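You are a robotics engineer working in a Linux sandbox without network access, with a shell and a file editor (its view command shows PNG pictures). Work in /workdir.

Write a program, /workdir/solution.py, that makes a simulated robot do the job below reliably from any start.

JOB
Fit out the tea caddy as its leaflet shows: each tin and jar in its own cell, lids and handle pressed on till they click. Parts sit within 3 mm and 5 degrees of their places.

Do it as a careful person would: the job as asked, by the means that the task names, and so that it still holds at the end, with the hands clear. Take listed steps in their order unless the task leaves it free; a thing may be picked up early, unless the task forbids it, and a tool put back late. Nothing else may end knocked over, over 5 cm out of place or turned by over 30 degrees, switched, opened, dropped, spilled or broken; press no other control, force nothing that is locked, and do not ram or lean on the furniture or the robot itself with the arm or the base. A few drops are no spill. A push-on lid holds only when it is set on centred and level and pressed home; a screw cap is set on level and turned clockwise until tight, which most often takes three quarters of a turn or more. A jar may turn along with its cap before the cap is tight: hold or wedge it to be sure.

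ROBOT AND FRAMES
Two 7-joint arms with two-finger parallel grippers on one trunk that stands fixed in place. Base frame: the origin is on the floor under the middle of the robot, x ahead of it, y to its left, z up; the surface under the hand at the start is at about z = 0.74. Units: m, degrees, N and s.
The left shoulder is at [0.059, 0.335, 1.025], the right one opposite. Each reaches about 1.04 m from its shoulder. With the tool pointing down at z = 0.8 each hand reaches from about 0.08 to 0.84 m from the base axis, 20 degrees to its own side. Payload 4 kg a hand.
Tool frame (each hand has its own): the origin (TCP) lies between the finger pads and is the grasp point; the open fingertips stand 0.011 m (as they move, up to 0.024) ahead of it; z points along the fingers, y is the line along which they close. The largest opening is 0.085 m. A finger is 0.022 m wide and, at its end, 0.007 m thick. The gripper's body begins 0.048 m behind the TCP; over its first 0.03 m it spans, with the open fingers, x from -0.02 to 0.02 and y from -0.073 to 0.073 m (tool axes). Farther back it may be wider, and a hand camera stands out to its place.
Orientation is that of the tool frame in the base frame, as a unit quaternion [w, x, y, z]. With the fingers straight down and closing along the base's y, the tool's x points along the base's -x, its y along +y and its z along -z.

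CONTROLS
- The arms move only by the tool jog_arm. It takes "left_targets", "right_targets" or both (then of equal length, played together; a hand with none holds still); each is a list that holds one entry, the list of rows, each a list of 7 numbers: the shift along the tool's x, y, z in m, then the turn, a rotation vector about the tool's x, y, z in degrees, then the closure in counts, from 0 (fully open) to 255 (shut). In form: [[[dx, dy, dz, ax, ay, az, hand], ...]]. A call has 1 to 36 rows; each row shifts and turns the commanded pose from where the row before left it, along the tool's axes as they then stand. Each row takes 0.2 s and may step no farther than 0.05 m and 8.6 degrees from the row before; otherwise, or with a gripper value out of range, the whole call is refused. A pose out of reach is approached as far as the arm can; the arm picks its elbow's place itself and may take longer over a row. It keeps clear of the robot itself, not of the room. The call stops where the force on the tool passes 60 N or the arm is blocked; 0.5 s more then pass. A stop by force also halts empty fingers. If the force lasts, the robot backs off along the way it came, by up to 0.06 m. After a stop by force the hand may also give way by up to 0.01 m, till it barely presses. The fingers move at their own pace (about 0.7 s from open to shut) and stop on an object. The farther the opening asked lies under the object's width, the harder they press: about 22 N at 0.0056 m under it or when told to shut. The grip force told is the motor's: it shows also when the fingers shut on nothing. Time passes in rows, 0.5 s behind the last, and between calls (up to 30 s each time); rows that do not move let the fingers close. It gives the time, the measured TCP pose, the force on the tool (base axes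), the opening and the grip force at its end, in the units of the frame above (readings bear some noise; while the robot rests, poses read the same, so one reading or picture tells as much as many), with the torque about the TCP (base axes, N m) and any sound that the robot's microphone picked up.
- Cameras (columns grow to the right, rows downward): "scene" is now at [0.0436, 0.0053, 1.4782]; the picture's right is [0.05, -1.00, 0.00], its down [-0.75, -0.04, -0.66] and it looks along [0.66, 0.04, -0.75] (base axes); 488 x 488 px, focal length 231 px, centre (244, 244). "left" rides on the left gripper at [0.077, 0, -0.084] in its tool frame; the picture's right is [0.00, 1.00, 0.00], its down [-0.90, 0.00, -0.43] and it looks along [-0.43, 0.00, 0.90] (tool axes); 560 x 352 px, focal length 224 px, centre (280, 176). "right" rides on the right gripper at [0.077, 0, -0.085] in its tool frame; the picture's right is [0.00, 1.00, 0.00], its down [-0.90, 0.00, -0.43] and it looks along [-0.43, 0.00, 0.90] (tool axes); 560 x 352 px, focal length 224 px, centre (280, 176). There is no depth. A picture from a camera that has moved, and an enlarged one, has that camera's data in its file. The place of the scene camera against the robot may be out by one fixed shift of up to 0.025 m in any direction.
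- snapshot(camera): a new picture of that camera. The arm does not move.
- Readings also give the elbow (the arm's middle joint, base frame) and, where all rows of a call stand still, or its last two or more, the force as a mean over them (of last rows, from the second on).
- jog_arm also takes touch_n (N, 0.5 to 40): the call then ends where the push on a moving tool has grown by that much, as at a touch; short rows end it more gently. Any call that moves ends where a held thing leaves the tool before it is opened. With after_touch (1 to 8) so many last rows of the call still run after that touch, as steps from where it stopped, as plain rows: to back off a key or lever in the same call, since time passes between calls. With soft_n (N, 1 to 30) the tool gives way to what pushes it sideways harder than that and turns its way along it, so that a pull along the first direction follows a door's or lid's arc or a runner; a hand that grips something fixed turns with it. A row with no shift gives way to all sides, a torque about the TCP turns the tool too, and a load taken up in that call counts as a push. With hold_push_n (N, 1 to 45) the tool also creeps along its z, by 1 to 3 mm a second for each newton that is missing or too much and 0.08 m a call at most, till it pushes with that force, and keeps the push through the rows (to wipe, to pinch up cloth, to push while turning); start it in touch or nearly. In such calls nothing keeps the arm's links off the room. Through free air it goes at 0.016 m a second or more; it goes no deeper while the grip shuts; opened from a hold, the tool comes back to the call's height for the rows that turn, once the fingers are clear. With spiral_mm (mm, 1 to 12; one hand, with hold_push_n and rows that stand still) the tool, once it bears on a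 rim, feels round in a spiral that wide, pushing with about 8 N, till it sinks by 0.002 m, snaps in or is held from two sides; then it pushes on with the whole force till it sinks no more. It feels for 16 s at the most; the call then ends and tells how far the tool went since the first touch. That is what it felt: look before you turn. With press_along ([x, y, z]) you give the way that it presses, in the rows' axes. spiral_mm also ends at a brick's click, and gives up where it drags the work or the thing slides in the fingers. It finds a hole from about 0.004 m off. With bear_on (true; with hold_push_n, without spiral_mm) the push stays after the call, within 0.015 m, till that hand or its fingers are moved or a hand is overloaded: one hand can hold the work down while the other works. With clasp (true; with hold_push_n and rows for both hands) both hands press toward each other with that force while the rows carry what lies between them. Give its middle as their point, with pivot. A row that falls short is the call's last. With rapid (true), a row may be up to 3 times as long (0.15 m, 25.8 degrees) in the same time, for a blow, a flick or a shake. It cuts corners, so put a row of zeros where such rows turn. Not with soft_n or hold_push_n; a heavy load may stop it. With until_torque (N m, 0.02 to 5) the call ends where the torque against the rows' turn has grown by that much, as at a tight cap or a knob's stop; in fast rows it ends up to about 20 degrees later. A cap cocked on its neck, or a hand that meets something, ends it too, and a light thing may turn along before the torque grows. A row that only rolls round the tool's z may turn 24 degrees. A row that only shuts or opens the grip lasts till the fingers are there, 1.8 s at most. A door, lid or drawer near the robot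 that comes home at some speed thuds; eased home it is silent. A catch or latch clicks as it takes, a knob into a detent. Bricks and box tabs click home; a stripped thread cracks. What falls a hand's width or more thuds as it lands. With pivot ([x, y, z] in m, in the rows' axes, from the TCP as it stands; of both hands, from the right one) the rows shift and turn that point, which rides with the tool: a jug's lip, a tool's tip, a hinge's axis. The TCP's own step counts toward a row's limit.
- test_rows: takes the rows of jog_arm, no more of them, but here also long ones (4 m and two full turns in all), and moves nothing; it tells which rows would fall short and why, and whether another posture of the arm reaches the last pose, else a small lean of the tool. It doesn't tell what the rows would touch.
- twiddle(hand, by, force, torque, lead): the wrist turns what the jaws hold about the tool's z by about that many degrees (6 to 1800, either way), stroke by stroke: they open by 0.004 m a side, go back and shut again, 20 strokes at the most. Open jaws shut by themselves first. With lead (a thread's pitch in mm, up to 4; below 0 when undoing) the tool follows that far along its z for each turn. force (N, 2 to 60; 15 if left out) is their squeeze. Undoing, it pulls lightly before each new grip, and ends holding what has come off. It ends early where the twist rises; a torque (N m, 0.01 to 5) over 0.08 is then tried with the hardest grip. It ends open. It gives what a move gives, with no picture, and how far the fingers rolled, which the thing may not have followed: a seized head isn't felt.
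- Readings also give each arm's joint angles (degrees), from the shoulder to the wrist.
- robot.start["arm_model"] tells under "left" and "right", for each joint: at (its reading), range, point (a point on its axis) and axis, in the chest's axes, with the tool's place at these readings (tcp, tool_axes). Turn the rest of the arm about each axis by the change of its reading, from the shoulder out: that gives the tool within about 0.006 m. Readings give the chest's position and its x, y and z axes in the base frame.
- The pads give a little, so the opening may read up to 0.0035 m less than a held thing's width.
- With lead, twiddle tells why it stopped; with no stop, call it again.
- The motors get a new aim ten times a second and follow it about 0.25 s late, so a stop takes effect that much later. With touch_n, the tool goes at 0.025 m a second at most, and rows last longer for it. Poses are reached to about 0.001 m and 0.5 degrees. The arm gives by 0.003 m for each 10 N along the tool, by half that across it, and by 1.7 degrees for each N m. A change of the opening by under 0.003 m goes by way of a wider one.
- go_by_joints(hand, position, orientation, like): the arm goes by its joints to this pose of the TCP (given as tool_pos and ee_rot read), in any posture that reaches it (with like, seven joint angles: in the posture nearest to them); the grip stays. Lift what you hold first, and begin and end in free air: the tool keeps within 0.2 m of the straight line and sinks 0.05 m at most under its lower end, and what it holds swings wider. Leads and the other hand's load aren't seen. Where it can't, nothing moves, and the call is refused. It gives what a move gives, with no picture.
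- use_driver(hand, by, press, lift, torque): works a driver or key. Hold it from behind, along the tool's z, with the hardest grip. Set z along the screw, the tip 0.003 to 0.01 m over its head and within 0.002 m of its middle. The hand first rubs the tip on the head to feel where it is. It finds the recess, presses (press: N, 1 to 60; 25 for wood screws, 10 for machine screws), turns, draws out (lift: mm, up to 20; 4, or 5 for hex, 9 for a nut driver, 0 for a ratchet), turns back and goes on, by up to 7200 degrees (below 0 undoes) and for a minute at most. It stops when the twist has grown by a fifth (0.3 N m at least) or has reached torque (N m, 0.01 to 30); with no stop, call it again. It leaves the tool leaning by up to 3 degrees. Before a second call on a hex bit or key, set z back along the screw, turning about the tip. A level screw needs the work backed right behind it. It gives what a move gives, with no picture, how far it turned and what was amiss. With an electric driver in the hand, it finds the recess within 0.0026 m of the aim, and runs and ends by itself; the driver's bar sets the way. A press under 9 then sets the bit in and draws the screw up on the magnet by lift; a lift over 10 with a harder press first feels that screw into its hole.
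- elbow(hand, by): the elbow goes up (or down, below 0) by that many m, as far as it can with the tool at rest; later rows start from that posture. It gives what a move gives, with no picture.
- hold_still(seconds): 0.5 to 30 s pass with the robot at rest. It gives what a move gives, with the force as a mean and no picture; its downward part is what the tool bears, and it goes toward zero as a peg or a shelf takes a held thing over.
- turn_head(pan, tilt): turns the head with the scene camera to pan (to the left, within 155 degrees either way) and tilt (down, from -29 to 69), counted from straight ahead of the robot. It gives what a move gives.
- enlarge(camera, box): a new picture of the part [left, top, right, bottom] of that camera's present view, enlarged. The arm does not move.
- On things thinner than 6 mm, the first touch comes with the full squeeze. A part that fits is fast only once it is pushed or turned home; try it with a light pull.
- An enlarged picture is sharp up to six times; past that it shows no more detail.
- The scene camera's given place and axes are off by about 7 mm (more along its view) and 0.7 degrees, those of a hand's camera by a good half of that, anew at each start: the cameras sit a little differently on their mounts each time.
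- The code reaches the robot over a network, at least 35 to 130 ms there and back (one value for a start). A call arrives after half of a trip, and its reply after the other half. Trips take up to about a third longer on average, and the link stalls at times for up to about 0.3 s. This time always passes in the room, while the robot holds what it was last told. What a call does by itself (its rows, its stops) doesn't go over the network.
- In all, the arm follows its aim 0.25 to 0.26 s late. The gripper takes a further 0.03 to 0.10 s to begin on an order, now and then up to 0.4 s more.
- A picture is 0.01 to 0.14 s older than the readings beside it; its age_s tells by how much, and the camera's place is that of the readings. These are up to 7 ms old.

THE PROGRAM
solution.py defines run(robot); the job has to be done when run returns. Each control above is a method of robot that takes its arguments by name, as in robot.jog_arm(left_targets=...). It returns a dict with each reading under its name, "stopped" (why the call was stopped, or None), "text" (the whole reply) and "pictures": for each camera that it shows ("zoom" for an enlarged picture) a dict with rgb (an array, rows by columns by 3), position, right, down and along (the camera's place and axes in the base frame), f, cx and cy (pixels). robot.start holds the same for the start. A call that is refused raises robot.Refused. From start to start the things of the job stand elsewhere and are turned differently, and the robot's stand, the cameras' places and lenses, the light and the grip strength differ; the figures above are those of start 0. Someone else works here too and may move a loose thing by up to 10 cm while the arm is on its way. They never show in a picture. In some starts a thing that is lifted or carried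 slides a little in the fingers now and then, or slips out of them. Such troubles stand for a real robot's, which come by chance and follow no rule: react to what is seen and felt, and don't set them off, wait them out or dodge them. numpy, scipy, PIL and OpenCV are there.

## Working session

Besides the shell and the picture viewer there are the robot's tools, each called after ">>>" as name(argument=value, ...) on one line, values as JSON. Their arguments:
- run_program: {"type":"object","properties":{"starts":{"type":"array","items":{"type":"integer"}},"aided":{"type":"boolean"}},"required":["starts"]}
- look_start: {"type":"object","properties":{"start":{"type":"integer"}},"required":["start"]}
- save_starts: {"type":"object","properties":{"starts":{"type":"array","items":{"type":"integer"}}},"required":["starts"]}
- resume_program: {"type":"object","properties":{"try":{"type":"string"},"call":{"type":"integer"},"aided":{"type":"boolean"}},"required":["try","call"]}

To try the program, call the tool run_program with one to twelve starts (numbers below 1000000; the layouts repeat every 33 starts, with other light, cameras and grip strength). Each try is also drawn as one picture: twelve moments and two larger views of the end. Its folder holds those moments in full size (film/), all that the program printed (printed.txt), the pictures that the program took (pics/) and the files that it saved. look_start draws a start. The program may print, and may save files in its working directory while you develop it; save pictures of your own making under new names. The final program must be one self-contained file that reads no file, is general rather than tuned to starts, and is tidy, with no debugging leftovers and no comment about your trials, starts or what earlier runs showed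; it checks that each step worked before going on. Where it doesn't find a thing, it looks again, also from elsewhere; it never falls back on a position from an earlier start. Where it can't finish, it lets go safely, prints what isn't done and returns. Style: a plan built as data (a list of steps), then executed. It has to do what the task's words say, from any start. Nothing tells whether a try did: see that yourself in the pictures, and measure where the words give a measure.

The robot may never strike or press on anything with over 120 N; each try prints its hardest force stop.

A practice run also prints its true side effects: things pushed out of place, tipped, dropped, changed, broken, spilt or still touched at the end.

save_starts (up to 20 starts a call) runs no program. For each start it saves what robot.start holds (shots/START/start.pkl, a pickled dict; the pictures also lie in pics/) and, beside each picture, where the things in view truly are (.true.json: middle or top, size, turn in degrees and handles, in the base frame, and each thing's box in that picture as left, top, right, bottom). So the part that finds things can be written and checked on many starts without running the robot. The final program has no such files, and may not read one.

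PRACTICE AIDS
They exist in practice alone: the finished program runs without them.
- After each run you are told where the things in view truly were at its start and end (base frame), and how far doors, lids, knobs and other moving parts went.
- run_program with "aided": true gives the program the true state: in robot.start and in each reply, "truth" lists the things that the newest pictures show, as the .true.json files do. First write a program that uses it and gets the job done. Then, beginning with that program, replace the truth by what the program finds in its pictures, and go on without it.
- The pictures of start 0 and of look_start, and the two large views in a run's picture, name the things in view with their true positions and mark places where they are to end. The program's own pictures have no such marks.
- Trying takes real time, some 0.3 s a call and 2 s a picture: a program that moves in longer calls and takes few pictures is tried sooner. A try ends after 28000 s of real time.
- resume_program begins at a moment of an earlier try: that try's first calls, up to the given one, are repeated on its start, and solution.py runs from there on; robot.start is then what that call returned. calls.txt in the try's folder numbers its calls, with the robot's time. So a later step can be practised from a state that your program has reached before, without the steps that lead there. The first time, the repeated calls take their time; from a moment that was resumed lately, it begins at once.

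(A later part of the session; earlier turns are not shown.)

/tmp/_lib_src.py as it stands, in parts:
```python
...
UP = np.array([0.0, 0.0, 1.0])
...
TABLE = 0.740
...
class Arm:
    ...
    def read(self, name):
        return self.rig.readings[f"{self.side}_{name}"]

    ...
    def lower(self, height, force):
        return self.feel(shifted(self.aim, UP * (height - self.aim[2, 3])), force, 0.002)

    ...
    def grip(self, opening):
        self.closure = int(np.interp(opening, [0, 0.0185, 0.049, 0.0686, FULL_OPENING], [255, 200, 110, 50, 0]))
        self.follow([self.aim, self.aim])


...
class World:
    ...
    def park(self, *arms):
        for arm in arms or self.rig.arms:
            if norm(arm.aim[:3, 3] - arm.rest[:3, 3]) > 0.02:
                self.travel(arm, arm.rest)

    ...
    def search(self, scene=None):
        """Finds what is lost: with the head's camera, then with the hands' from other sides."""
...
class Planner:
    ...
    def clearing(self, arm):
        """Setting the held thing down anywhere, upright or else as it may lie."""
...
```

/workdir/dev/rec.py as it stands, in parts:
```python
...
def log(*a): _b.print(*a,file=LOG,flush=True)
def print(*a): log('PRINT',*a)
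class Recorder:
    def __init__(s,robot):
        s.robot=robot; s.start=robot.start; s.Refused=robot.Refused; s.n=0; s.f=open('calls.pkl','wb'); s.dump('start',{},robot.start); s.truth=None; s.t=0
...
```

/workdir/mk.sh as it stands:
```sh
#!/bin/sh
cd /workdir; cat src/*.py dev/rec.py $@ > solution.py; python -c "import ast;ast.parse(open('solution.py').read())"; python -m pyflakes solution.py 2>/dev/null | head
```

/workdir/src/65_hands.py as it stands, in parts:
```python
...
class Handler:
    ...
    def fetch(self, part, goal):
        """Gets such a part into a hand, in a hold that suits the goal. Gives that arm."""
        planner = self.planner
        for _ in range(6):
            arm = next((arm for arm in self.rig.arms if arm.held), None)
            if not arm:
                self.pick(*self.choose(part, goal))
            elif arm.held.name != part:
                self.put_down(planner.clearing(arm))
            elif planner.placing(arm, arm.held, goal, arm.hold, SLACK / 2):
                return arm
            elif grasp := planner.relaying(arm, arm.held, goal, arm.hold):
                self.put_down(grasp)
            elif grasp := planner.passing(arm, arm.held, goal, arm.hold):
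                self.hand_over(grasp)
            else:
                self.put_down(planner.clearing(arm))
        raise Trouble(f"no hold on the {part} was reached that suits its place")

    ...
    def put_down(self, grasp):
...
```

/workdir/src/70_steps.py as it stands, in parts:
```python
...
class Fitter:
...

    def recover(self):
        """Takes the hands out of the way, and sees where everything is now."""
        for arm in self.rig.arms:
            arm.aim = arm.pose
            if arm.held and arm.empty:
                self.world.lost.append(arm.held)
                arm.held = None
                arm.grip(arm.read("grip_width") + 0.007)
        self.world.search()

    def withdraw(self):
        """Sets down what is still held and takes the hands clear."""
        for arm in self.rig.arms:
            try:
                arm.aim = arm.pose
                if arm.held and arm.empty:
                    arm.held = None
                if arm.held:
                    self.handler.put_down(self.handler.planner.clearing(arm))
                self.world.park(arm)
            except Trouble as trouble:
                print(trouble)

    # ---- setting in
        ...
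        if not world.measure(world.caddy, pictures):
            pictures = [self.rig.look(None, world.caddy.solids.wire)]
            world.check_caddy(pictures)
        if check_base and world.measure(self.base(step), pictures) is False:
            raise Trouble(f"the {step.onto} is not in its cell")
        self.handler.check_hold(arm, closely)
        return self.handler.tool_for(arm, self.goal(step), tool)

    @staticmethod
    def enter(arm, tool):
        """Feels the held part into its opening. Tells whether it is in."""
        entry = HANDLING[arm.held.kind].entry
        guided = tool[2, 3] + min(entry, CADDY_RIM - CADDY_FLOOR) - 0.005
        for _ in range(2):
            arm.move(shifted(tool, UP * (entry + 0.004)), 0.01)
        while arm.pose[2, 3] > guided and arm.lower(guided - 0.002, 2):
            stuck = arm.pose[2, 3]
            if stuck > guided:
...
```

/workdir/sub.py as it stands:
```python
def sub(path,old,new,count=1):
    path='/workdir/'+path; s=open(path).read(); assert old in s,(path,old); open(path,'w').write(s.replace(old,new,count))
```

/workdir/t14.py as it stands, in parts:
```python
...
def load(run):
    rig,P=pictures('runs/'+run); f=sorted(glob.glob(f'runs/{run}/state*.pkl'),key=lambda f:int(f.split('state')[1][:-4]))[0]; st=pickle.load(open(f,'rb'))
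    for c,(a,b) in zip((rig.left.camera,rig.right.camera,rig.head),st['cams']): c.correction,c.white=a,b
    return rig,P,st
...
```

```bash
cd /workdir && cp -r src old/src_022 && python - <<'EOF'
from sub import sub
sub('src/70_steps.py','''    def recover(self):
        """Takes the hands out of the way, and sees where everything is now."""
        for arm in self.rig.arms:
            arm.aim = arm.pose
            if arm.held and arm.empty:
                self.world.lost.append(arm.held)
                arm.held = None
                arm.grip(arm.read("grip_width") + 0.007)
        self.world.search()

    def withdraw(self):
        """Sets down what is still held and takes the hands clear."""
        for arm in self.rig.arms:
            try:
                arm.aim = arm.pose
                if arm.held and arm.empty:
                    arm.held = None
                if arm.held:
                    self.handler.put_down(self.handler.planner.clearing(arm))
                self.world.park(arm)
            except Trouble as trouble:
                print(trouble)
''','''    def take_stock(self, arm):
        """Notes where the hand has stopped, and whether it has lost its load."""
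        arm.aim = arm.pose
        if arm.held and arm.empty:
            self.world.lost.append(arm.held)
            arm.held = None
            arm.grip(arm.read("grip_width") + 0.007)

    def recover(self):
        """Takes the hands out of the way, and sees where everything is now."""
        for arm in self.rig.arms:
            self.take_stock(arm)
        self.world.search()

    def withdraw(self):
        """Sets down what is still held, on a free spot or else straight below, and takes the hands clear."""
        for arm, action in itertools.product(self.rig.arms, (self.handler.put_aside, self.handler.let_down, self.world.park)):
            try:
                self.take_stock(arm)
                if arm.held or action == self.world.park:
                    action(arm)
            except Trouble as trouble:
                print(trouble)
''')
sub('src/70_steps.py','''        except Trouble as trouble:
            print(f"{step}: {trouble}")
            troubled = True''','''        except Exception as trouble:    # whatever went wrong, the next attempt begins with a fresh look
            print(f"{step}: {trouble}")
            troubled = True''')
sub('src/65_hands.py','''                self.put_down(planner.clearing(arm))
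            elif planner''','''                self.put_aside(arm)
            elif planner''')
sub('src/65_hands.py','''            else:
                self.put_down(planner.clearing(arm))''','''            else:
                self.put_aside(arm)''')
sub('src/65_hands.py','''    @staticmethod
    def release(arm):''','''    def put_aside(self, arm):
        self.put_down(self.planner.clearing(arm))

    def let_down(self, arm):
        """Lowers the held thing onto whatever is under it."""
        arm.lower(TABLE, 3)
        self.release(arm)

    @staticmethod
    def release(arm):''')
EOF
cat dev/_cfg.py; cat dl.sh cl.sh; sed -n 1,60p lib.py
```

```text
DROP_SHARE=0.6; DROP_ROWS=(5,18)
#!/bin/sh
# dl.sh run [n] : drop-related log lines
grep -E "DROP|EXAMIN|>> |TROUBLE|GIVE UP|FAILED|  D .*\[\(|Traceback|== END" runs/$1/log.txt | sed -e 's/  */ /g' -e 's/tool z in part/tz/' -e 's/ cpu.*//' -e 's/ yaw 0.0//' -e 's/!! TROUBLE the/!!/' -e 's/pinch \[[^]]*\]//' -e 's/short divider/SD/g' -e 's/long divider/LD/g'| cut -c1-130 | awk '/DROP|!!/{p=1} p' | uniq -c | sed -e 's/^ *1 //' | head -${2:-40}
#!/bin/sh
# cl.sh run fromcall tocall [width]
awk -v a=$2 -v b=$3 '$1 ~ /^[0-9]+$/ {n=$1} n>=a && n<=b' runs/$1/log.txt | grep -v -E "^[0-9]+ (enlarge|snapshot)" | sed -e 's/: the force on the tool changed by as mu.*/TOUCH/' -e "s/{'touch_n': \([0-9]*\)}/t\1/" -e "s/{'hold_push_n': \([0-9]*\)}/push\1/" -e 's/d)TOUCH/TOUCH/' -e 's/, / /g' -e 's/  */ /g' -e 's/ yaw 0.0//' -e 's/tool z in part/tz/' | cut -c1-${4:-140}
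"""offline access to the source parts and to recorded runs"""
import glob,pickle,os,json,sys
_src=''.join(open(f).read() for f in sorted(glob.glob('/workdir/src/*.py')))
open('/tmp/_lib_src.py','w').write(_src)
exec(compile(_src,'/tmp/_lib_src.py','exec'))
from mont import mont
np.set_printoptions(precision=4,suppress=True,linewidth=170)
def rundir(r): return r if os.path.isdir(str(r)) else glob.glob(f'/workdir/runs/{int(r):03d}_*')[0]
def calls(r):
    d=rundir(r); f=open(d+'/calls.pkl','rb'); out=[]
    while True:
        try: out.append(pickle.load(f))
        except EOFError: return out
@lru_cache(None)
def picfiles(d):
    ns=[n for n,name,kw,r in calls(d)[1:] if isinstance(r,dict) and r['pictures']]
    fs=sorted((f for f in glob.glob(d+'/pics/*.png') if not os.path.basename(f).startswith('000_')),key=lambda f:int(os.path.basename(f).split('_')[0]))
    if len(fs)!=len(ns): print('picture count mismatch',len(fs),len(ns))
    return dict(zip(ns,fs))
def with_rgb(d,n,r):
    r=dict(r); r['pictures']={k:dict(v,rgb=cv2.imread(picfiles(d)[n] if n else f'{d}/pics/000_{k}.png')[:,:,::-1].copy()) for k,v in r['pictures'].items()}; return r
class Done(BaseException): pass
class Replay:
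    class Refused(Exception): pass
    def __init__(s,r,stop=None):
        s.d=rundir(r); s.c=calls(r); s.n=0; s.stop=stop; s.start=with_rgb(s.d,0,s.c[0][3])
    def __getattr__(s,name):
        def f(**kw):
            s.n+=1
            if s.n>=len(s.c) or (s.stop and s.n>s.stop): raise Done('end')
            n,nm,k,r=s.c[s.n]
            if nm!=name and {nm,name}!={'snapshot','enlarge'}: raise Done(f'diverged at {n}: {nm} vs {name}')
            if isinstance(r,str): raise s.Refused(r)
            return with_rgb(s.d,n,r)
        return f
class Lazy:
    def __init__(s): s.src={}; s.cache={}
    def __getitem__(s,n):
        if n not in s.cache:
            if len(s.cache)>24: s.cache.pop(next(iter(s.cache)))
            d,rep,cam,arms,tool=s.src[n]; p=s.cache[n]=Picture(*with_rgb(d,n,rep)['pictures'].values(),cam,arms); p.tool=tool; p.n=n
        return s.cache[n]
    def __iter__(s): return iter(s.src)
    def __contains__(s,n): return n in s.src
    def items(s,lo=0,hi=1e9): return ((n,s[n]) for n in s.src if lo<=n<=hi)
def pictures(r):
    """rig and {call: Picture}"""
    rp=Replay(r); rig=Rig(rp); P=Lazy()
    for n,name,kw,rep in rp.c[1:]:
        if isinstance(rep,str): continue
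        rig.readings.update(rep)
        if name in('snapshot','enlarge'):
            cam={'left':rig.left.camera,'right':rig.right.camera,'scene':rig.head}[kw['camera']]
            P.src[n]=(rp.d,rep,cam,join(a.solids for a in rig.arms),{a.side:a.pose for a in rig.arms})
    return rig,P
def draw(p,things=(),scale=1,others=Solids(),gamma=1,arms=False,label=None,dots=True):
    im=np.uint8((p.rgb[:,:,::-1]/255)**gamma*255); im=cv2.resize(im,None,fx=scale,fy=scale,interpolation=cv2.INTER_CUBIC)
    def dot(u,c):
        u=np.rint((u+.5)*scale-.5).astype(int)
        if 0<=u[0]<im.shape[1] and 0<=u[1]<im.shape[0]: im[u[1]:u[1]+1+(scale>1.5),u[0]:u[0]+1+(scale>1.5)]=c
```

```bash
cd /workdir && python - <<'EOF'
from sub import sub
sub('dev/rec.py',"def print(*a): log('PRINT',*a)","""def print(*a):
    log('PRINT',*a); e=__import__('sys').exc_info()[1]
    if e is not None and not isinstance(e,Trouble): log(_tb.format_exc())""")
EOF
echo 'DROP_SHARE=0.33; DROP_ROWS=(3,20)' > dev/_cfg.py; ./mk.sh dev/drop.py dev/_cfg.py; rm -rf runs/01[0-2]_*/pics runs/00*/pics
```

```text
(no output)
```

>>> run_program(starts=[78,79,80,81,82,83,84,85,86,87], aided=true)

```text
start 78: the program ran to its end; ended at 1038 s after 840 calls; force stops 0; side effects: none; picture: runs/023_start78/film.png
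truly, at the start (base frame, m): tea caddy middle [0.447, 0.111, 0.761], turned 34.0 degrees; short divider middle [0.605, 0.47, 0.766], turned 0.0 degrees; short divider middle [0.605, 0.41, 0.766], turned 0.0 degrees; short divider middle [0.605, 0.35, 0.766], turned 0.0 degrees; long divider middle [0.699, 0.41, 0.766], turned -90.0 degrees; black tea tin middle [0.883, -0.268, 0.782], turned 127.0 degrees; green tea tin middle [0.723, -0.022, 0.782], turned 176.0 degrees; mint tea tin middle [0.718, -0.268, 0.787], turned 18.0 degrees; lemon tea tin middle [0.627, -0.108, 0.787], turned -61.0 degrees; coffee jar middle [0.378, -0.262, 0.776], turned -38.0 degrees; cocoa jar middle [0.427, -0.123, 0.776], turned -18.0 degrees; sugar jar middle [0.712, 0.112, 0.776], turned 38.0 degrees; honey jar middle [0.64, -0.256, 0.781], turned -90.0 degrees; tin lid middle [0.669, 0.207, 0.748], turned -101.0 degrees; tin lid middle [0.648, 0.027, 0.748], turned 85.0 degrees; tin lid middle [0.839, -0.166, 0.748], turned -70.0 degrees
truly, at the end (base frame, m): tea caddy middle [0.447, 0.111, 0.761], turned 34.0 degrees; short divider middle [0.446, 0.11, 0.77], turned -56.0 degrees; short divider middle [0.398, 0.078, 0.77], turned -56.0 degrees; short divider middle [0.495, 0.143, 0.77], turned 124.0 degrees; long divider middle [0.446, 0.11, 0.77], turned 34.0 degrees; black tea tin middle [0.357, 0.085, 0.792], turned -128.0 degrees; green tea tin middle [0.405, 0.119, 0.792], turned 166.0 degrees; mint tea tin middle [0.454, 0.153, 0.792], turned 56.0 degrees; lemon tea tin middle [0.503, 0.185, 0.792], turned -8.0 degrees; coffee jar middle [0.389, 0.037, 0.786], turned -16.0 degrees; cocoa jar middle [0.438, 0.069, 0.786], turned 15.0 degrees; sugar jar middle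 [0.488, 0.103, 0.786], turned 42.0 degrees; honey jar middle [0.536, 0.136, 0.786], turned -109.0 degrees; tin lid middle [0.405, 0.119, 0.83], turned -61.0 degrees; tin lid middle [0.357, 0.085, 0.83], turned 85.0 degrees; tin lid middle [0.454, 0.153, 0.83], turned -110.0 degrees

start 79: the program ran to its end; ended at 1255 s after 955 calls; force stops 0; side effects: none; picture: runs/023_start79/film.png
truly, at the start (base frame, m): tea caddy middle [0.58, 0.095, 0.761], turned -90.0 degrees; short divider middle [0.605, 0.47, 0.766], turned 0.0 degrees; short divider middle [0.605, 0.41, 0.766], turned 0.0 degrees; short divider middle [0.605, 0.35, 0.766], turned 0.0 degrees; long divider middle [0.699, 0.41, 0.766], turned -90.0 degrees; black tea tin middle [0.562, -0.43, 0.782], turned 65.0 degrees; green tea tin middle [0.72, -0.112, 0.787], turned -90.0 degrees; mint tea tin middle [0.644, -0.21, 0.787], turned 59.0 degrees; lemon tea tin middle [0.705, -0.033, 0.782], turned 106.0 degrees; coffee jar middle [0.593, -0.332, 0.781], turned 119.0 degrees; cocoa jar middle [0.835, -0.184, 0.776], turned -151.0 degrees; sugar jar middle [0.447, -0.262, 0.776], turned 162.0 degrees; honey jar middle [0.875, -0.366, 0.776], turned -66.0 degrees; tin lid middle [0.457, 0.108, 0.748], turned -157.0 degrees; tin lid middle [0.556, -0.117, 0.753], turned -51.0 degrees; tin lid middle [0.56, -0.256, 0.753], turned 90.0 degrees
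truly, at the end (base frame, m): tea caddy middle [0.58, 0.095, 0.761], turned -90.0 degrees; short divider middle [0.581, 0.037, 0.77], turned 0.0 degrees; short divider middle [0.581, 0.095, 0.77], turned 0.0 degrees; short divider middle [0.579, 0.154, 0.77], turned 0.0 degrees; long divider middle [0.674, 0.416, 0.76], turned -91.0 degrees; black tea tin middle [0.609, 0.184, 0.792], turned -176.0 degrees; green tea tin middle [0.608, 0.125, 0.792], turned -74.0 degrees; mint tea tin middle [0.608, 0.066, 0.792], turned 118.0 degrees; lemon tea tin middle [0.608, 0.006, 0.792], turned 137.0 degrees; coffee jar middle [0.551, 0.184, 0.786], turned 104.0 degrees; cocoa jar middle [0.55, 0.125, 0.786], turned -107.0 degrees; sugar jar middle [0.411, 0.061, 0.776], turned 22.0 degrees; honey jar middle [0.551, 0.007, 0.786], turned -80.0 degrees; tin lid middle [0.609, 0.184, 0.83], turned -173.0 degrees; tin lid middle [0.608, 0.125, 0.83], turned -93.0 degrees; tin lid middle [0.608, 0.006, 0.83], turned 150.0 degrees

start 80: the program ran to its end; ended at 1409 s after 1076 calls; force stops 0; side effects: none; picture: runs/023_start80/film.png
truly, at the start (base frame, m): tea caddy middle [0.534, 0.079, 0.761], turned 167.0 degrees; short divider middle [0.605, 0.47, 0.766], turned 0.0 degrees; short divider middle [0.605, 0.41, 0.766], turned 0.0 degrees; short divider middle [0.605, 0.35, 0.766], turned 0.0 degrees; long divider middle [0.699, 0.41, 0.766], turned -90.0 degrees; black tea tin middle [0.705, -0.408, 0.782], turned 68.0 degrees; green tea tin middle [0.595, -0.447, 0.782], turned 163.0 degrees; mint tea tin middle [0.821, -0.375, 0.782], turned 28.0 degrees; lemon tea tin middle [0.834, -0.276, 0.782], turned -90.0 degrees; coffee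 jar middle [0.386, -0.161, 0.776], turned -53.0 degrees; cocoa jar middle [0.473, -0.175, 0.776], turned 59.0 degrees; sugar jar middle [0.402, -0.077, 0.776], turned 59.0 degrees; honey jar middle [0.71, -0.28, 0.781], turned -106.0 degrees; tin lid middle [0.56, -0.112, 0.753], turned 90.0 degrees; tin lid middle [0.706, -0.186, 0.753], turned -91.0 degrees; tin lid middle [0.439, -0.338, 0.748], turned -178.0 degrees
truly, at the end (base frame, m): tea caddy middle [0.534, 0.079, 0.761], turned 167.0 degrees; short divider middle [0.477, 0.093, 0.77], turned -102.0 degrees; short divider middle [0.534, 0.08, 0.77], turned -103.0 degrees; short divider middle [0.591, 0.066, 0.77], turned -102.0 degrees; long divider middle [0.677, 0.415, 0.76], turned -91.0 degrees; black tea tin middle [0.613, 0.031, 0.792], turned 70.0 degrees; green tea tin middle [0.556, 0.044, 0.792], turned -176.0 degrees; mint tea tin middle [0.498, 0.058, 0.792], turned -33.0 degrees; lemon tea tin middle [0.44, 0.07, 0.792], turned -89.0 degrees; coffee jar middle [0.627, 0.087, 0.786], turned -79.0 degrees; cocoa jar middle [0.569, 0.102, 0.786], turned 46.0 degrees; sugar jar middle [0.512, 0.114, 0.786], turned 135.0 degrees; honey jar middle [0.454, 0.127, 0.786], turned -155.0 degrees; tin lid middle [0.613, 0.031, 0.83], turned -12.0 degrees; tin lid middle [0.498, 0.058, 0.83], turned 176.0 degrees; tin lid middle [0.44, 0.07, 0.83], turned 170.0 degrees

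start 81: the program ran to its end; ended at 1770 s after 1129 calls; force stops 0; side effects: none; picture: runs/023_start81/film.png
truly, at the start (base frame, m): tea caddy middle [0.647, 0.101, 0.761], turned -92.0 degrees; short divider middle [0.605, 0.47, 0.766], turned 0.0 degrees; short divider middle [0.605, 0.41, 0.766], turned 0.0 degrees; short divider middle [0.605, 0.35, 0.766], turned 0.0 degrees; long divider middle [0.699, 0.41, 0.766], turned -90.0 degrees; black tea tin middle [0.648, -0.327, 0.787], turned 64.0 degrees; green tea tin middle [0.431, -0.102, 0.782], turned -14.0 degrees; mint tea tin middle [0.522, -0.42, 0.782], turned 0.0 degrees; lemon tea tin middle [0.72, -0.184, 0.787], turned -90.0 degrees; coffee jar middle [0.359, -0.239, 0.776], turned 64.0 degrees; cocoa jar middle [0.667, -0.106, 0.781], turned 52.0 degrees; sugar jar middle [0.473, 0.034, 0.776], turned -176.0 degrees; honey jar middle [0.64, -0.256, 0.781], turned -90.0 degrees; tin lid middle [0.826, -0.168, 0.748], turned 145.0 degrees; tin lid middle [0.566, -0.15, 0.753], turned 74.0 degrees; tin lid middle [0.725, -0.299, 0.753], turned -179.0 degrees
truly, at the end (base frame, m): tea caddy middle [0.647, 0.101, 0.761], turned -92.0 degrees; short divider middle [0.647, 0.101, 0.77], turned -2.0 degrees; short divider middle [0.649, 0.161, 0.77], turned -2.0 degrees; short divider middle [0.604, 0.369, 0.763], turned 0.0 degrees; long divider middle [0.699, 0.411, 0.766], turned -90.0 degrees; black tea tin middle [0.678, 0.19, 0.792], turned 151.0 degrees; green tea tin middle [0.676, 0.129, 0.792], turned -43.0 degrees; mint tea tin middle [0.675, 0.072, 0.792], turned 11.0 degrees; lemon tea tin middle [0.673, 0.012, 0.792], turned -43.0 degrees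; coffee jar middle [0.62, 0.191, 0.786], turned 105.0 degrees; cocoa jar middle [0.619, 0.13, 0.786], turned -99.0 degrees; sugar jar middle [0.617, 0.072, 0.786], turned -8.0 degrees; honey jar middle [0.616, 0.014, 0.786], turned -152.0 degrees; tin lid middle [0.676, 0.129, 0.83], turned 129.0 degrees; tin lid middle [0.678, 0.19, 0.83], turned 58.0 degrees; tin lid middle [0.673, 0.012, 0.83], turned -121.0 degrees

start 82: the program ran to its end; ended at 1091 s after 837 calls; force stops 0; side effects: none; picture: runs/023_start82/film.png
truly, at the start (base frame, m): tea caddy middle [0.567, 0.132, 0.761], turned -179.0 degrees; short divider middle [0.605, 0.47, 0.766], turned 0.0 degrees; short divider middle [0.605, 0.41, 0.766], turned 0.0 degrees; short divider middle [0.605, 0.35, 0.766], turned 0.0 degrees; long divider middle [0.699, 0.41, 0.766], turned -90.0 degrees; black tea tin middle [0.409, -0.171, 0.782], turned -15.0 degrees; green tea tin middle [0.74, -0.408, 0.782], turned 165.0 degrees; mint tea tin middle [0.386, -0.364, 0.782], turned 10.0 degrees; lemon tea tin middle [0.877, -0.283, 0.782], turned -99.0 degrees; coffee jar middle [0.587, -0.316, 0.781], turned 7.0 degrees; cocoa jar middle [0.64, -0.126, 0.781], turned 127.0 degrees; sugar jar middle [0.683, -0.021, 0.776], turned -111.0 degrees; honey jar middle [0.531, -0.43, 0.776], turned -65.0 degrees; tin lid middle [0.82, -0.177, 0.748], turned -162.0 degrees; tin lid middle [0.673, -0.254, 0.753], turned -144.0 degrees; tin lid middle [0.582, 0.01, 0.748], turned 147.0 degrees
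truly, at the end (base frame, m): tea caddy middle [0.567, 0.132, 0.761], turned -179.0 degrees; short divider middle [0.567, 0.131, 0.77], turned -89.0 degrees; short divider middle [0.551, 0.299, 0.751], turned -5.0 degrees; short divider middle [0.627, 0.132, 0.77], turned -89.0 degrees; long divider middle [0.699, 0.41, 0.766], turned -90.0 degrees; black tea tin middle [0.454, 0.037, 0.764], turned 75.0 degrees; green tea tin middle [0.595, 0.103, 0.792], turned 177.0 degrees; mint tea tin middle [0.537, 0.102, 0.792], turned 83.0 degrees; lemon tea tin middle [0.478, 0.101, 0.792], turned -85.0 degrees; coffee jar middle [0.654, 0.162, 0.786], turned -23.0 degrees; cocoa jar middle [0.596, 0.161, 0.786], turned 117.0 degrees; sugar jar middle [0.538, 0.16, 0.786], turned -94.0 degrees; honey jar middle [0.478, 0.16, 0.786], turned -3.0 degrees; tin lid middle [0.82, -0.177, 0.748], turned -162.0 degrees; tin lid middle [0.478, 0.101, 0.83], turned -102.0 degrees; tin lid middle [0.537, 0.102, 0.83], turned -164.0 degrees

start 83: the program ran to its end; ended at 1247 s after 1007 calls; force stops 0; side effects: none; picture: runs/023_start83/film.png
truly, at the start (base frame, m): tea caddy middle [0.58, 0.095, 0.761], turned -90.0 degrees; short divider middle [0.605, 0.47, 0.766], turned 0.0 degrees; short divider middle [0.605, 0.41, 0.766], turned 0.0 degrees; short divider middle [0.605, 0.35, 0.766], turned 0.0 degrees; long divider middle [0.699, 0.41, 0.766], turned -90.0 degrees; black tea tin middle [0.72, -0.256, 0.787], turned -90.0 degrees; green tea tin middle [0.569, -0.25, 0.787], turned -71.0 degrees; mint tea tin middle [0.842, -0.179, 0.782], turned 32.0 degrees; lemon tea tin middle [0.707, 0.176, 0.782], turned -77.0 degrees;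 coffee jar middle [0.463, -0.354, 0.776], turned 150.0 degrees; cocoa jar middle [0.551, -0.155, 0.781], turned 10.0 degrees; sugar jar middle [0.674, -0.16, 0.781], turned 79.0 degrees; honey jar middle [0.441, -0.098, 0.776], turned -160.0 degrees; tin lid middle [0.452, -0.27, 0.748], turned 72.0 degrees; tin lid middle [0.681, -0.436, 0.748], turned 98.0 degrees; tin lid middle [0.599, -0.414, 0.748], turned -80.0 degrees
truly, at the end (base frame, m): tea caddy middle [0.58, 0.095, 0.761], turned -90.0 degrees; short divider middle [0.58, 0.036, 0.77], turned 0.0 degrees; short divider middle [0.58, 0.095, 0.77], turned 0.0 degrees; short divider middle [0.58, 0.154, 0.77], turned 0.0 degrees; long divider middle [0.58, 0.095, 0.77], turned -90.0 degrees; black tea tin middle [0.609, 0.183, 0.792], turned -56.0 degrees; green tea tin middle [0.608, 0.123, 0.792], turned -36.0 degrees; mint tea tin middle [0.61, 0.065, 0.792], turned 73.0 degrees; lemon tea tin middle [0.608, 0.005, 0.792], turned -142.0 degrees; coffee jar middle [0.554, 0.074, 0.803], turned -8.0 degrees; cocoa jar middle [0.369, -0.42, 0.776], turned -24.0 degrees; sugar jar middle [0.408, -0.3, 0.776], turned 34.0 degrees; honey jar middle [0.55, 0.007, 0.786], turned -131.0 degrees; tin lid middle [0.609, 0.183, 0.83], turned 92.0 degrees; tin lid middle [0.608, 0.005, 0.83], turned 163.0 degrees; tin lid middle [0.61, 0.065, 0.83], turned 20.0 degrees

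start 84: the program ran to its end; ended at 1489 s after 1115 calls; force stops 0; side effects: none; picture: runs/023_start84/film.png
truly, at the start (base frame, m): tea caddy middle [0.557, 0.044, 0.761], turned -87.0 degrees; short divider middle [0.605, 0.42, 0.766], turned 0.0 degrees; short divider middle [0.605, 0.36, 0.766], turned 0.0 degrees; short divider middle [0.605, 0.3, 0.766], turned 0.0 degrees; long divider middle [0.699, 0.36, 0.766], turned -90.0 degrees; black tea tin middle [0.846, -0.336, 0.782], turned -68.0 degrees; green tea tin middle [0.702, -0.045, 0.782], turned 70.0 degrees; mint tea tin middle [0.639, -0.216, 0.787], turned 166.0 degrees; lemon tea tin middle [0.827, -0.427, 0.782], turned 54.0 degrees; coffee jar middle [0.574, -0.378, 0.781], turned -176.0 degrees; cocoa jar middle [0.881, -0.221, 0.776], turned 13.0 degrees; sugar jar middle [0.355, -0.433, 0.776], turned -4.0 degrees; honey jar middle [0.623, -0.314, 0.781], turned 176.0 degrees; tin lid middle [0.459, -0.152, 0.748], turned 78.0 degrees; tin lid middle [0.559, -0.173, 0.753], turned -168.0 degrees; tin lid middle [0.536, -0.496, 0.748], turned 110.0 degrees
truly, at the end (base frame, m): tea caddy middle [0.556, 0.044, 0.761], turned -87.0 degrees; short divider middle [0.559, -0.015, 0.77], turned 3.0 degrees; short divider middle [0.556, 0.044, 0.77], turned 3.0 degrees; short divider middle [0.553, 0.103, 0.77], turned 3.0 degrees; long divider middle [0.556, 0.044, 0.77], turned -87.0 degrees; black tea tin middle [0.58, 0.134, 0.792], turned 4.0 degrees; green tea tin middle [0.582, 0.073, 0.792], turned 131.0 degrees; mint tea tin middle [0.589, 0.016, 0.792], turned 164.0 degrees; lemon tea tin middle [0.59, -0.043, 0.792], turned 117.0 degrees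; coffee jar middle [0.521, 0.131, 0.786], turned -86.0 degrees; cocoa jar middle [0.526, 0.074, 0.786], turned 61.0 degrees; sugar jar middle [0.528, 0.013, 0.786], turned 149.0 degrees; honey jar middle [0.532, -0.046, 0.786], turned 133.0 degrees; tin lid middle [0.434, -0.069, 0.748], turned -165.0 degrees; tin lid middle [0.58, 0.134, 0.83], turned 160.0 degrees; tin lid middle [0.59, -0.043, 0.83], turned 150.0 degrees

start 85: the program ran to its end; ended at 1403 s after 1087 calls; force stops 0; side effects: none; picture: runs/023_start85/film.png
truly, at the start (base frame, m): tea caddy middle [0.569, 0.094, 0.761], turned -10.0 degrees; short divider middle [0.605, 0.42, 0.766], turned 0.0 degrees; short divider middle [0.605, 0.36, 0.766], turned 0.0 degrees; short divider middle [0.605, 0.3, 0.766], turned 0.0 degrees; long divider middle [0.699, 0.36, 0.766], turned -90.0 degrees; black tea tin middle [0.437, -0.218, 0.782], turned -59.0 degrees; green tea tin middle [0.583, -0.151, 0.787], turned -126.0 degrees; mint tea tin middle [0.823, -0.237, 0.782], turned -27.0 degrees; lemon tea tin middle [0.925, -0.296, 0.782], turned -167.0 degrees; coffee jar middle [0.81, -0.465, 0.776], turned -48.0 degrees; cocoa jar middle [0.64, -0.234, 0.781], turned -90.0 degrees; sugar jar middle [0.683, -0.053, 0.776], turned -37.0 degrees; honey jar middle [0.537, -0.478, 0.776], turned 103.0 degrees; tin lid middle [0.362, -0.322, 0.748], turned 110.0 degrees; tin lid middle [0.437, -0.352, 0.748], turned -2.0 degrees; tin lid middle [0.656, -0.483, 0.748], turned 4.0 degrees
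truly, at the end (base frame, m): tea caddy middle [0.569, 0.094, 0.761], turned -10.0 degrees; short divider middle [0.626, 0.084, 0.77], turned -100.0 degrees; short divider middle [0.569, 0.093, 0.77], turned -100.0 degrees; short divider middle [0.511, 0.103, 0.77], turned -100.0 degrees; long divider middle [0.4, 0.273, 0.76], turned 60.0 degrees; black tea tin middle [0.486, 0.138, 0.792], turned -27.0 degrees; green tea tin middle [0.544, 0.128, 0.792], turned 62.0 degrees; mint tea tin middle [0.603, 0.118, 0.792], turned -132.0 degrees; lemon tea tin middle [0.66, 0.107, 0.792], turned -162.0 degrees; coffee jar middle [0.478, 0.079, 0.786], turned 48.0 degrees; cocoa jar middle [0.534, 0.069, 0.786], turned -70.0 degrees; sugar jar middle [0.594, 0.061, 0.786], turned -28.0 degrees; honey jar middle [0.651, 0.049, 0.786], turned 109.0 degrees; tin lid middle [0.486, 0.138, 0.83], turned -174.0 degrees; tin lid middle [0.603, 0.118, 0.83], turned 45.0 degrees; tin lid middle [0.66, 0.107, 0.83], turned 69.0 degrees

start 86: the program ran to its end; ended at 2619 s after 1769 calls; force stops 0; side effects: none; picture: runs/023_start86/film.png
truly, at the start (base frame, m): tea caddy middle [0.565, 0.107, 0.761], turned -162.0 degrees; short divider middle [0.605, 0.47, 0.766], turned 0.0 degrees; short divider middle [0.605, 0.41, 0.766], turned 0.0 degrees; short divider middle [0.605, 0.35, 0.766], turned 0.0 degrees; long divider middle [0.699, 0.41, 0.766], turned -90.0 degrees; black tea tin middle [0.789, -0.417, 0.782], turned -56.0 degrees; green tea tin middle [0.411, -0.05, 0.782], turned 175.0 degrees; mint tea tin middle [0.798, -0.25, 0.782], turned -121.0 degrees; lemon tea tin middle [0.723, -0.127, 0.787], turned -85.0 degrees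; coffee jar middle [0.666, -0.329, 0.781], turned -157.0 degrees; cocoa jar middle [0.69, -0.04, 0.776], turned 177.0 degrees; sugar jar middle [0.64, -0.112, 0.781], turned -90.0 degrees; honey jar middle [0.665, -0.204, 0.781], turned 128.0 degrees; tin lid middle [0.557, -0.125, 0.753], turned 165.0 degrees; tin lid middle [0.444, -0.363, 0.748], turned -63.0 degrees; tin lid middle [0.56, -0.256, 0.753], turned 90.0 degrees
truly, at the end (base frame, m): tea caddy middle [0.565, 0.107, 0.761], turned -162.0 degrees; short divider middle [0.509, 0.089, 0.77], turned 108.0 degrees; short divider middle [0.564, 0.107, 0.77], turned -72.0 degrees; short divider middle [0.621, 0.126, 0.77], turned -72.0 degrees; long divider middle [0.565, 0.107, 0.77], turned 18.0 degrees; black tea tin middle [0.656, 0.106, 0.792], turned -161.0 degrees; green tea tin middle [0.601, 0.087, 0.792], turned -139.0 degrees; mint tea tin middle [0.546, 0.07, 0.792], turned -77.0 degrees; lemon tea tin middle [0.489, 0.052, 0.792], turned -63.0 degrees; coffee jar middle [0.64, 0.163, 0.786], turned -109.0 degrees; cocoa jar middle [0.583, 0.145, 0.786], turned 180.0 degrees; sugar jar middle [0.527, 0.125, 0.786], turned -41.0 degrees; honey jar middle [0.471, 0.109, 0.786], turned 177.0 degrees; tin lid middle [0.656, 0.106, 0.83], turned 151.0 degrees; tin lid middle [0.546, 0.07, 0.83], turned -75.0 degrees; tin lid middle [0.601, 0.087, 0.83], turned 62.0 degrees

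start 87: the program ran to its end; ended at 2085 s after 1340 calls; force stops 0; side effects: none; picture: runs/023_start87/film.png
truly, at the start (base frame, m): tea caddy middle [0.514, 0.121, 0.761], turned -11.0 degrees; short divider middle [0.605, 0.47, 0.766], turned 0.0 degrees; short divider middle [0.605, 0.41, 0.766], turned 0.0 degrees; short divider middle [0.605, 0.35, 0.766], turned 0.0 degrees; long divider middle [0.699, 0.41, 0.766], turned -90.0 degrees; black tea tin middle [0.597, -0.329, 0.787], turned -40.0 degrees; green tea tin middle [0.72, -0.112, 0.787], turned -90.0 degrees; mint tea tin middle [0.863, -0.19, 0.782], turned -64.0 degrees; lemon tea tin middle [0.555, -0.141, 0.787], turned -98.0 degrees; coffee jar middle [0.629, -0.424, 0.776], turned -146.0 degrees; cocoa jar middle [0.37, -0.324, 0.776], turned 157.0 degrees; sugar jar middle [0.826, -0.287, 0.776], turned 129.0 degrees; honey jar middle [0.827, -0.416, 0.776], turned -90.0 degrees; tin lid middle [0.459, -0.109, 0.748], turned -70.0 degrees; tin lid middle [0.638, -0.102, 0.753], turned 142.0 degrees; tin lid middle [0.641, -0.206, 0.753], turned -126.0 degrees
truly, at the end (base frame, m): tea caddy middle [0.514, 0.121, 0.761], turned -11.0 degrees; short divider middle [0.515, 0.121, 0.77], turned -101.0 degrees; short divider middle [0.568, 0.316, 0.751], turned -1.0 degrees; short divider middle [0.457, 0.132, 0.77], turned -101.0 degrees; long divider middle [0.699, 0.41, 0.766], turned -90.0 degrees; black tea tin middle [0.433, 0.168, 0.792], turned 49.0 degrees; green tea tin middle [0.49, 0.156, 0.792], turned -84.0 degrees; mint tea tin middle [0.801, -0.178, 0.765], turned 8.0 degrees; lemon tea tin middle [0.607, 0.132, 0.792], turned -83.0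 degrees; coffee jar middle [0.423, 0.109, 0.786], turned -139.0 degrees; cocoa jar middle [0.479, 0.097, 0.786], turned 99.0 degrees; sugar jar middle [0.538, 0.085, 0.786], turned -48.0 degrees; honey jar middle [0.596, 0.074, 0.786], turned 19.0 degrees; tin lid middle [0.433, 0.168, 0.83], turned -26.0 degrees; tin lid middle [0.49, 0.156, 0.83], turned 40.0 degrees; tin lid middle [0.607, 0.132, 0.83], turned -53.0 degrees
```

```bash
cd /workdir && for d in runs/023*; do echo "## $d drops $(grep -c '  DROP' $d/log.txt) $(grep FAILED $d/log.txt) $(grep -c Traceback $d/log.txt)"; grep "GIVE UP" $d/log.txt | tr '\n' ';'; echo; done
```

```text
## runs/023_start78 drops 4 PRINT FAILED [] 0

## runs/023_start79 drops 6 PRINT FAILED [3, 14] 0
!! GIVE UP 3 long divider;!! GIVE UP 14 sugar;
## runs/023_start80 drops 6 PRINT FAILED [3] 0
!! GIVE UP 3 long divider;
## runs/023_start81 drops 6 PRINT FAILED [2, 3] 0
!! GIVE UP 2 short divider;!! GIVE UP 3 long divider;
## runs/023_start82 drops 7 PRINT FAILED [2, 3, 4, 8] 0
!! GIVE UP 2 short divider;!! GIVE UP 3 long divider;!! GIVE UP 4 black tea;!! GIVE UP 8 lid on the black tea;
## runs/023_start83 drops 2 PRINT FAILED [12, 13, 14] 0
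!! GIVE UP 12 coffee;!! GIVE UP 13 cocoa;!! GIVE UP 14 sugar;
## runs/023_start84 drops 6 PRINT FAILED [5, 9] 0
!! GIVE UP 5 green tea;!! GIVE UP 9 lid on the green tea;
## runs/023_start85 drops 6 PRINT FAILED [3] 0
!! GIVE UP 3 long divider;
## runs/023_start86 drops 8 PRINT FAILED [8, 4] 0
!! GIVE UP 8 lid on the black tea;!! GIVE UP 4 black tea;
## runs/023_start87 drops 8 PRINT FAILED [2, 3, 6, 10] 0
!! GIVE UP 2 short divider;!! GIVE UP 3 long divider;!! GIVE UP 6 mint tea;!! GIVE UP 10 lid on the mint tea;
```

```bash
cd /workdir && ./dl.sh 023_start79 40; echo; ./dl.sh 023_start80 26
```

```text
 DROP SD foot [606.2 350.1 798.1]
!! SD slipped out of the hand
 D detect [('SD', [605.0, 349.0, 766.0], 0, 'err [ 0. -0.5 -0.1] yaw -0.1 lean 0.0/0')] lost []
 >> pick left cost 3.1  tz [0.0, -0.0, -1.0] at [605. 349.5 791.5]
 >> pick left cost 3.1  tz [0.0, -0.0, -1.0] at [605. 410.3 791.5]
 >> pick left cost 3.1  tz [0.0, -0.0, -1.0] at [604.9 470.5 791.5]
 DROP SD foot [604.3 470. 842.3]
!! SD slipped out of the hand
 EXAMINE SD [679.8 348.7 778.1] 45 err [ 76.8 -117.3 -2.9] yaw 89.6 lean 45.0/0
 EXAMINED None
 EXAMINE SD [746.7 363. 765.6] 45 err [ 143.7 -103. -15.4] yaw 89.9 lean 45.0/0
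 EXAMINED None
 EXAMINE SD [602. 464.7 782.2] 0 err [-1. -1.3 1.2] yaw 0.7 lean 0.0/0
 EXAMINED [602.5 466.4 780.1] 0 err [-0.5 0.4 -0.9] yaw 0.4 lean 0.2/0
 D detect_fallen [('SD', [603.0, 466.0, 780.0], 0, 'err [-0.5 0.4 -0.9] yaw 0.4 lean 0.2/0')] lost []
 >> pick left cost 1.0  tz [0.0, -0.0, -1.0] at [602.6 466.3 805.7]
 >> pick left cost 16.6  tz [0.83, -0.0, -0.56] at [697.5 394.1 789.8]
 >> put_down left cost 3.4  tz [0.83, -0.0, -0.56] at [626.7 393.4 807.1]
 DROP LD foot [684. 410.6 769. ]
!! LD slipped out of the hand
 EXAMINE LD [746. 410.5 765.6] 45 err [72. -5.5 5.6] yaw 0.2 lean 45.0/44
 EXAMINED None
 EXAMINE LD [720.7 368. 790.6] 45 err [ 46.7 -48. 30.6] yaw 0.3 lean 45.0/44
 EXAMINED [673.8 415.5 760. ] 41 err [-0.2 -0.5 -0. ] yaw 0.3 lean 41.0/44
 D detect_fallen [('LD', [674.0, 415.0, 760.0], 41, 'err [-0.2 -0.5 -0. ] yaw 0.3 lean 41.0/44')] lost []
      4 !! TROUBLE no grip on the LD is free
!! GIVE UP 3 LD
 >> pick right cost 1.4  tz [0.21, -0.0, -0.98] at [ 560.4 -426.9 814.3]
 DROP black tea foot [ 578. -159.7 850.5]
!! black tea slipped out of the hand
 EXAMINE black tea [552.3 -7.4 814.3] 90 err [-36.7 56.6 21.3] lean 90.0/20
 EXAMINED None
 EXAMINE black tea [568.1 -51.5 814. ] 0 err [-20.9 12.5 21. ] lean 0.0/20
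 EXAMINED [588.6 -63. 792.5] 19 err [-0.4 1. -0.5] lean 19.2/20
 D detect_fallen [('black tea', [589.0, -63.0, 792.0], 19, 'err [-0.4 1. -0.5] lean 19.2/20')] lost []
 >> pick left cost 1.1  tz [0.0, -0.0, -1.0] at [588.5 -52.8 821.7]
 >> pick right cost 1.2  tz [0.21, -0.0, -0.98] at [ 717.8 -113.6 819.3]
 >> pick right cost 1.0  tz [0.0, -0.0, -1.0] at [ 643. -209. 817.5]
 >> pick right cost 1.2  tz [0.21, -0.0, -0.98] at [701.2 -34.2 814.3]
 >> pick left cost 2.5  tz [0.0, -0.0, -1.0] at [456.7 108.3 764.1]

!! SD slipped out of the hand
 D detect [('SD', [606.0, 469.0, 766.0], 0, 'err [ 0.9 -1.1 -0.1] yaw -0.3 lean 0.0/0')] lost []
 >> pick left cost 3.2  tz [0.0, -0.0, -1.0] at [605.9 468.9 791.5]
 >> pick left cost 16.6  tz [0.83, -0.0, -0.56] at [698.3 395.1 789.8]
 >> put_down left cost 3.4  tz [0.83, -0.0, -0.56] at [627.9 394.3 806.4]
 DROP LD foot [675.3 412.5 768.8]
!! LD slipped out of the hand
 EXAMINE LD [747.7 407.7 765.6] 45 err [70.7 -7.3 5.6] yaw -0.5 lean 45.0/44
 EXAMINED None
 EXAMINE LD [670.7 405.2 768.1] 45 err [-6.3 -9.8 8.1] yaw -0.2 lean 45.0/44
 EXAMINED [675.9 414.3 759. ] 42 err [-1.1 -0.7 -1. ] yaw -0.3 lean 41.7/44
 D detect_fallen [('LD', [676.0, 414.0, 759.0], 42, 'err [-1.1 -0.7 -1. ] yaw -0.3 lean 41.7/44')] lost []
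      4 !! TROUBLE no grip on the LD is free
!! GIVE UP 3 LD
 >> pick right cost 1.0  tz [0.0, -0.0, -1.0] at [ 703.6 -407.4 812.5]
 >> pick right cost 1.0  tz [0.0, -0.0, -1.0] at [ 592.8 -446.6 812.5]
 >> pick right cost 1.4  tz [0.21, -0.0, -0.98] at [ 815.9 -375.2 814.3]
 DROP mint tea foot [ 684.7 -195. 849.7]
!! mint tea slipped out of the hand
 D detect [('lid', [731.0, -197.0, 753.0], 0, 'err [-0.3 -0.1 -0.4] lean 0.0/0')] lost ['mint tea']
 EXAMINE mint tea [ 634.2 -217.9 769.3] 90 err [-1.8 2.1 -0.7] lean 90.0/90
 EXAMINED [ 634.8 -219.8 768.5] 91 err [-1.2 0.2 -1.5] lean 90.7/90
 D detect_fallen [('mint tea', [635.0, -220.0, 768.0], 91, 'err [-1.2 0.2 -1.5] lean 90.7/90')] lost []
 >> pick right cost 15.1  tz [-0.95, -0.0, -0.31] at [ 643.5 -245.2 782.7]
!! lid is not as it was
 EXAMINE lid [ 715.3 -192.3 767.6] 0 err [-15.7 4.7 14.6] lean 0.0/0
```

```bash
cd /workdir && cat > fl.sh <<'EOF'
#!/bin/sh
# fl.sh run : for each give-up, the lines since the last drop
./dl.sh $1 2000 | sed -e 's/ err / /' -e "s/'err /'/" -e 's/ D detect/ D/' | awk '/DROP/{n=0; delete b} {b[n++]=$0} /GIVE UP/{ if(n>1 && !(b[0] ~ /^x/)) {for(i=0;i<n;i++) if (i<'${2:-12}' || i>=n-3) print b[i]; print ""}; n=0; delete b}' | cut -c1-118
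EOF
chmod +x fl.sh; for s in 81 82 83; do echo "#### $s"; ./fl.sh 023_start$s; done
```

```text
#### 81
 DROP SD foot [606. 349.9 806.1]
!! SD slipped out of the hand
 EXAMINE SD [676.1 443.2 780.6] 45 [ 71.1 -26.8 14.6] yaw 89.8 lean 45.0/0
 EXAMINED None
 EXAMINE SD [675.9 347.1 780.6] 45 [ 70.9 -21.9 17.6] yaw 89.6 lean 45.0/90
 EXAMINED [705.8 392.2 812.7] 167 [100.8 -17.8 46.7] yaw -89.0 lean 167.4/0
 D_fallen [('SD', [706.0, 392.0, 813.0], 167, '[100.8 -17.8 46.7] yaw -89.0 lean 167.4/0')] lost []
 >> pick left cost 3.1  tz [0.0, -0.0, -1.0] at [604.8 409.8 791.5]
 >> pick left cost 3.1  tz [0.0, -0.0, -1.0] at [604.9 470.4 791.5]
!! TROUBLE no grip on the SD is free
 EXAMINE SD [678.5 406.5 778.1] 45 [74.5 37.5 15.1] yaw 89.8 lean 45.0/90
 EXAMINED [703. 376.9 804.7] 0 [99. 7.9 41.7] yaw 90.0 lean 0.0/90
 D_fallen [('SD', [705.0, 408.0, 801.0], 167, '[100.9 38.7 38.3] yaw -89.1 lean 166.8/90')] lost []
!! TROUBLE no grip on the SD is free
!! GIVE UP 2 SD

!! TROUBLE no grip on the LD is free
 EXAMINE SD [676.1 401.2 780.6] 45 [72.1 32.2 17.6] yaw 89.8 lean 45.0/90
 EXAMINED None
 EXAMINE SD [676. 348. 780.6] 45 [ 72. -21. 17.6] yaw 89.7 lean 45.0/90
 EXAMINED None
 EXAMINE SD [744.6 443. 765.6] 45 [140.6 74. 2.6] yaw -89.9 lean 45.0/90
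 EXAMINED None
 EXAMINE SD [678.4 348.9 778.1] 45 [ 74.4 -20.1 15.1] yaw 89.7 lean 45.0/90
 EXAMINED [706.7 399.5 801.1] 7 [102.7 30.5 38.1] yaw -89.7 lean 7.0/90
 D_fallen [('SD', [707.0, 399.0, 801.0], 7, '[102.7 30.5 38.1] yaw -89.7 lean 7.0/90')] lost []
!! TROUBLE no grip on the LD is free
 EXAMINE SD [678.4 349.4 778.1] 45 [ 74.4 -19.6 15.1] yaw 89.7 lean 45.0/90
 D_fallen [('SD', [706.0, 418.0, 796.0], 167, '[102.2 48.8 32.9] yaw -89.0 lean 166.6/90')] lost []
      3 !! TROUBLE no grip on the LD is free
!! GIVE UP 3 LD

#### 82
 DROP SD foot [592.8 317.9 846. ]
!! SD slipped out of the hand
 EXAMINE SD [678. 400.3 778.1] 45 [ 73. -69.7 12.1] yaw 89.8 lean 45.0/0
 EXAMINED [703.7 371.7 804.7] 0 [ 98.7 -98.3 38.7] yaw -90.0 lean 0.0/0
 D_fallen [('SD', [704.0, 372.0, 805.0], 0, '[ 98.7 -98.3 38.7] yaw -90.0 lean 0.0/0')] lost []
 >> pick left cost 3.2  tz [0.0, -0.0, -1.0] at [605.8 471. 791.5]
      5 !! TROUBLE no grip on the SD is free
!! GIVE UP 2 SD

      5 !! TROUBLE no grip on the LD is free
!! GIVE UP 3 LD

 DROP black tea foot [546.3 -18.4 852.6]
!! black tea slipped out of the hand
 D [('lid', [333.0, -74.0, 748.0], 0, '[-247.9 -83.8 -0.4] lean 0.0/0')] lost ['black tea']
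 EXAMINE black tea [495.4 26.3 764.3] 90 [ 41.4 -10.7 0.3] lean 90.0/90
 EXAMINED [453.9 37.4 764.3] 90 [-0.1 0.4 0.3] lean 90.0/90
 D_fallen [('black tea', [454.0, 37.0, 764.0], 90, '[-0.1 0.4 0.3] lean 90.0/90')] lost []
 >> pick left cost 1.0  tz [0.0, -0.0, -1.0] at [580.6 10.9 764.1]
 >> put_down left cost 0.0  tz [0.0, 0.0, -1.0] at [ 410.1 -180.2 764.7]
      4 !! TROUBLE no grip on the black tea is free
!! GIVE UP 4 black tea

 DROP lemon tea foot [ 641.6 -150.5 850.1]
!! lemon tea slipped out of the hand
 EXAMINE lemon tea [ 646.5 -211.2 769.3] 90 [-0.5 4.8 0.3] lean 90.0/90
 EXAMINED [ 648.3 -216.6 769.3] 90 [ 1.3 -0.6 0.3] lean 90.0/90
 D_fallen [('lemon tea', [648.0, -217.0, 769.0], 90, '[ 1.3 -0.6 0.3] lean 90.0/90')] lost []
 >> pick right cost 15.8  tz [-0.95, -0.0, -0.31] at [ 645.5 -243. 784. ]
 >> put_down right cost 2.7  tz [-0.95, -0.0, -0.31] at [ 556.7 -132.3 812.8]
 >> pick right cost 1.0  tz [0.0, -0.0, -1.0] at [ 570.7 -140.3 817.5]
!! GIVE UP 8 lid on the black tea

#### 83
 DROP coffee foot [ 463.8 -354.1 843.2]
!! coffee slipped out of the hand
 EXAMINE coffee [ 487.8 -393. 764.3] 90 [-1.2 0. -0.7] lean 90.0/90
 EXAMINED [ 490.3 -394.1 765. ] 90 [ 1.3 -1.1 -0. ] lean 90.0/90
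 D_fallen [('coffee', [490.0, -394.0, 765.0], 90, '[ 1.3 -1.1 -0. ] lean 90.0/90')] lost []
 >> pick right cost 5.4  tz [0.74, -0.0, -0.67] at [ 513.6 -432.4 777.2]
!! TROUBLE go_by_joints was refused: it found no way there; nothing moved
!! coffee can't be set down in this hold
 >> hand_over right cost 0.2  tz [0.99, 0.0, -0.16] at [ 600. 0. 1000.]
!! fingers did not close on the coffee
 >> hand_over right cost 0.2  tz [0.99, 0.0, -0.16] at [ 600. 0. 1000.]
!! fingers did not close on the coffee
!! GIVE UP 12 coffee

 >> put_down right cost 0.0  tz [0.99, 0.0, -0.16] at [410. 70.7 789. ]
!! TROUBLE go_by_joints was refused: it found no way there; nothing moved
 >> pick right cost 1.0  tz [0.0, -0.0, -1.0] at [ 549.8 -155.3 824.9]
!! cocoa slipped out of the hand
 D [('cocoa', [551.0, -163.0, 781.0], 0, '[-0.3 0.8 -0.3] lean 0.0/0')] lost []
 >> pick right cost 1.0  tz [0.0, -0.0, -1.0] at [ 550.7 -163.2 824.9]
      4 !! TROUBLE go_by_joints was refused: it found no way there; nothing moved
!! GIVE UP 13 cocoa

 >> put_down right cost 1.2  tz [-0.0, -0.0, -1.0] at [ 369.7 -419.9 820.4]
 >> pick right cost 1.0  tz [0.0, -0.0, -1.0] at [ 673.1 -159.3 824.9]
      5 !! TROUBLE go_by_joints was refused: it found no way there; nothing moved
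!! GIVE UP 14 sugar
```

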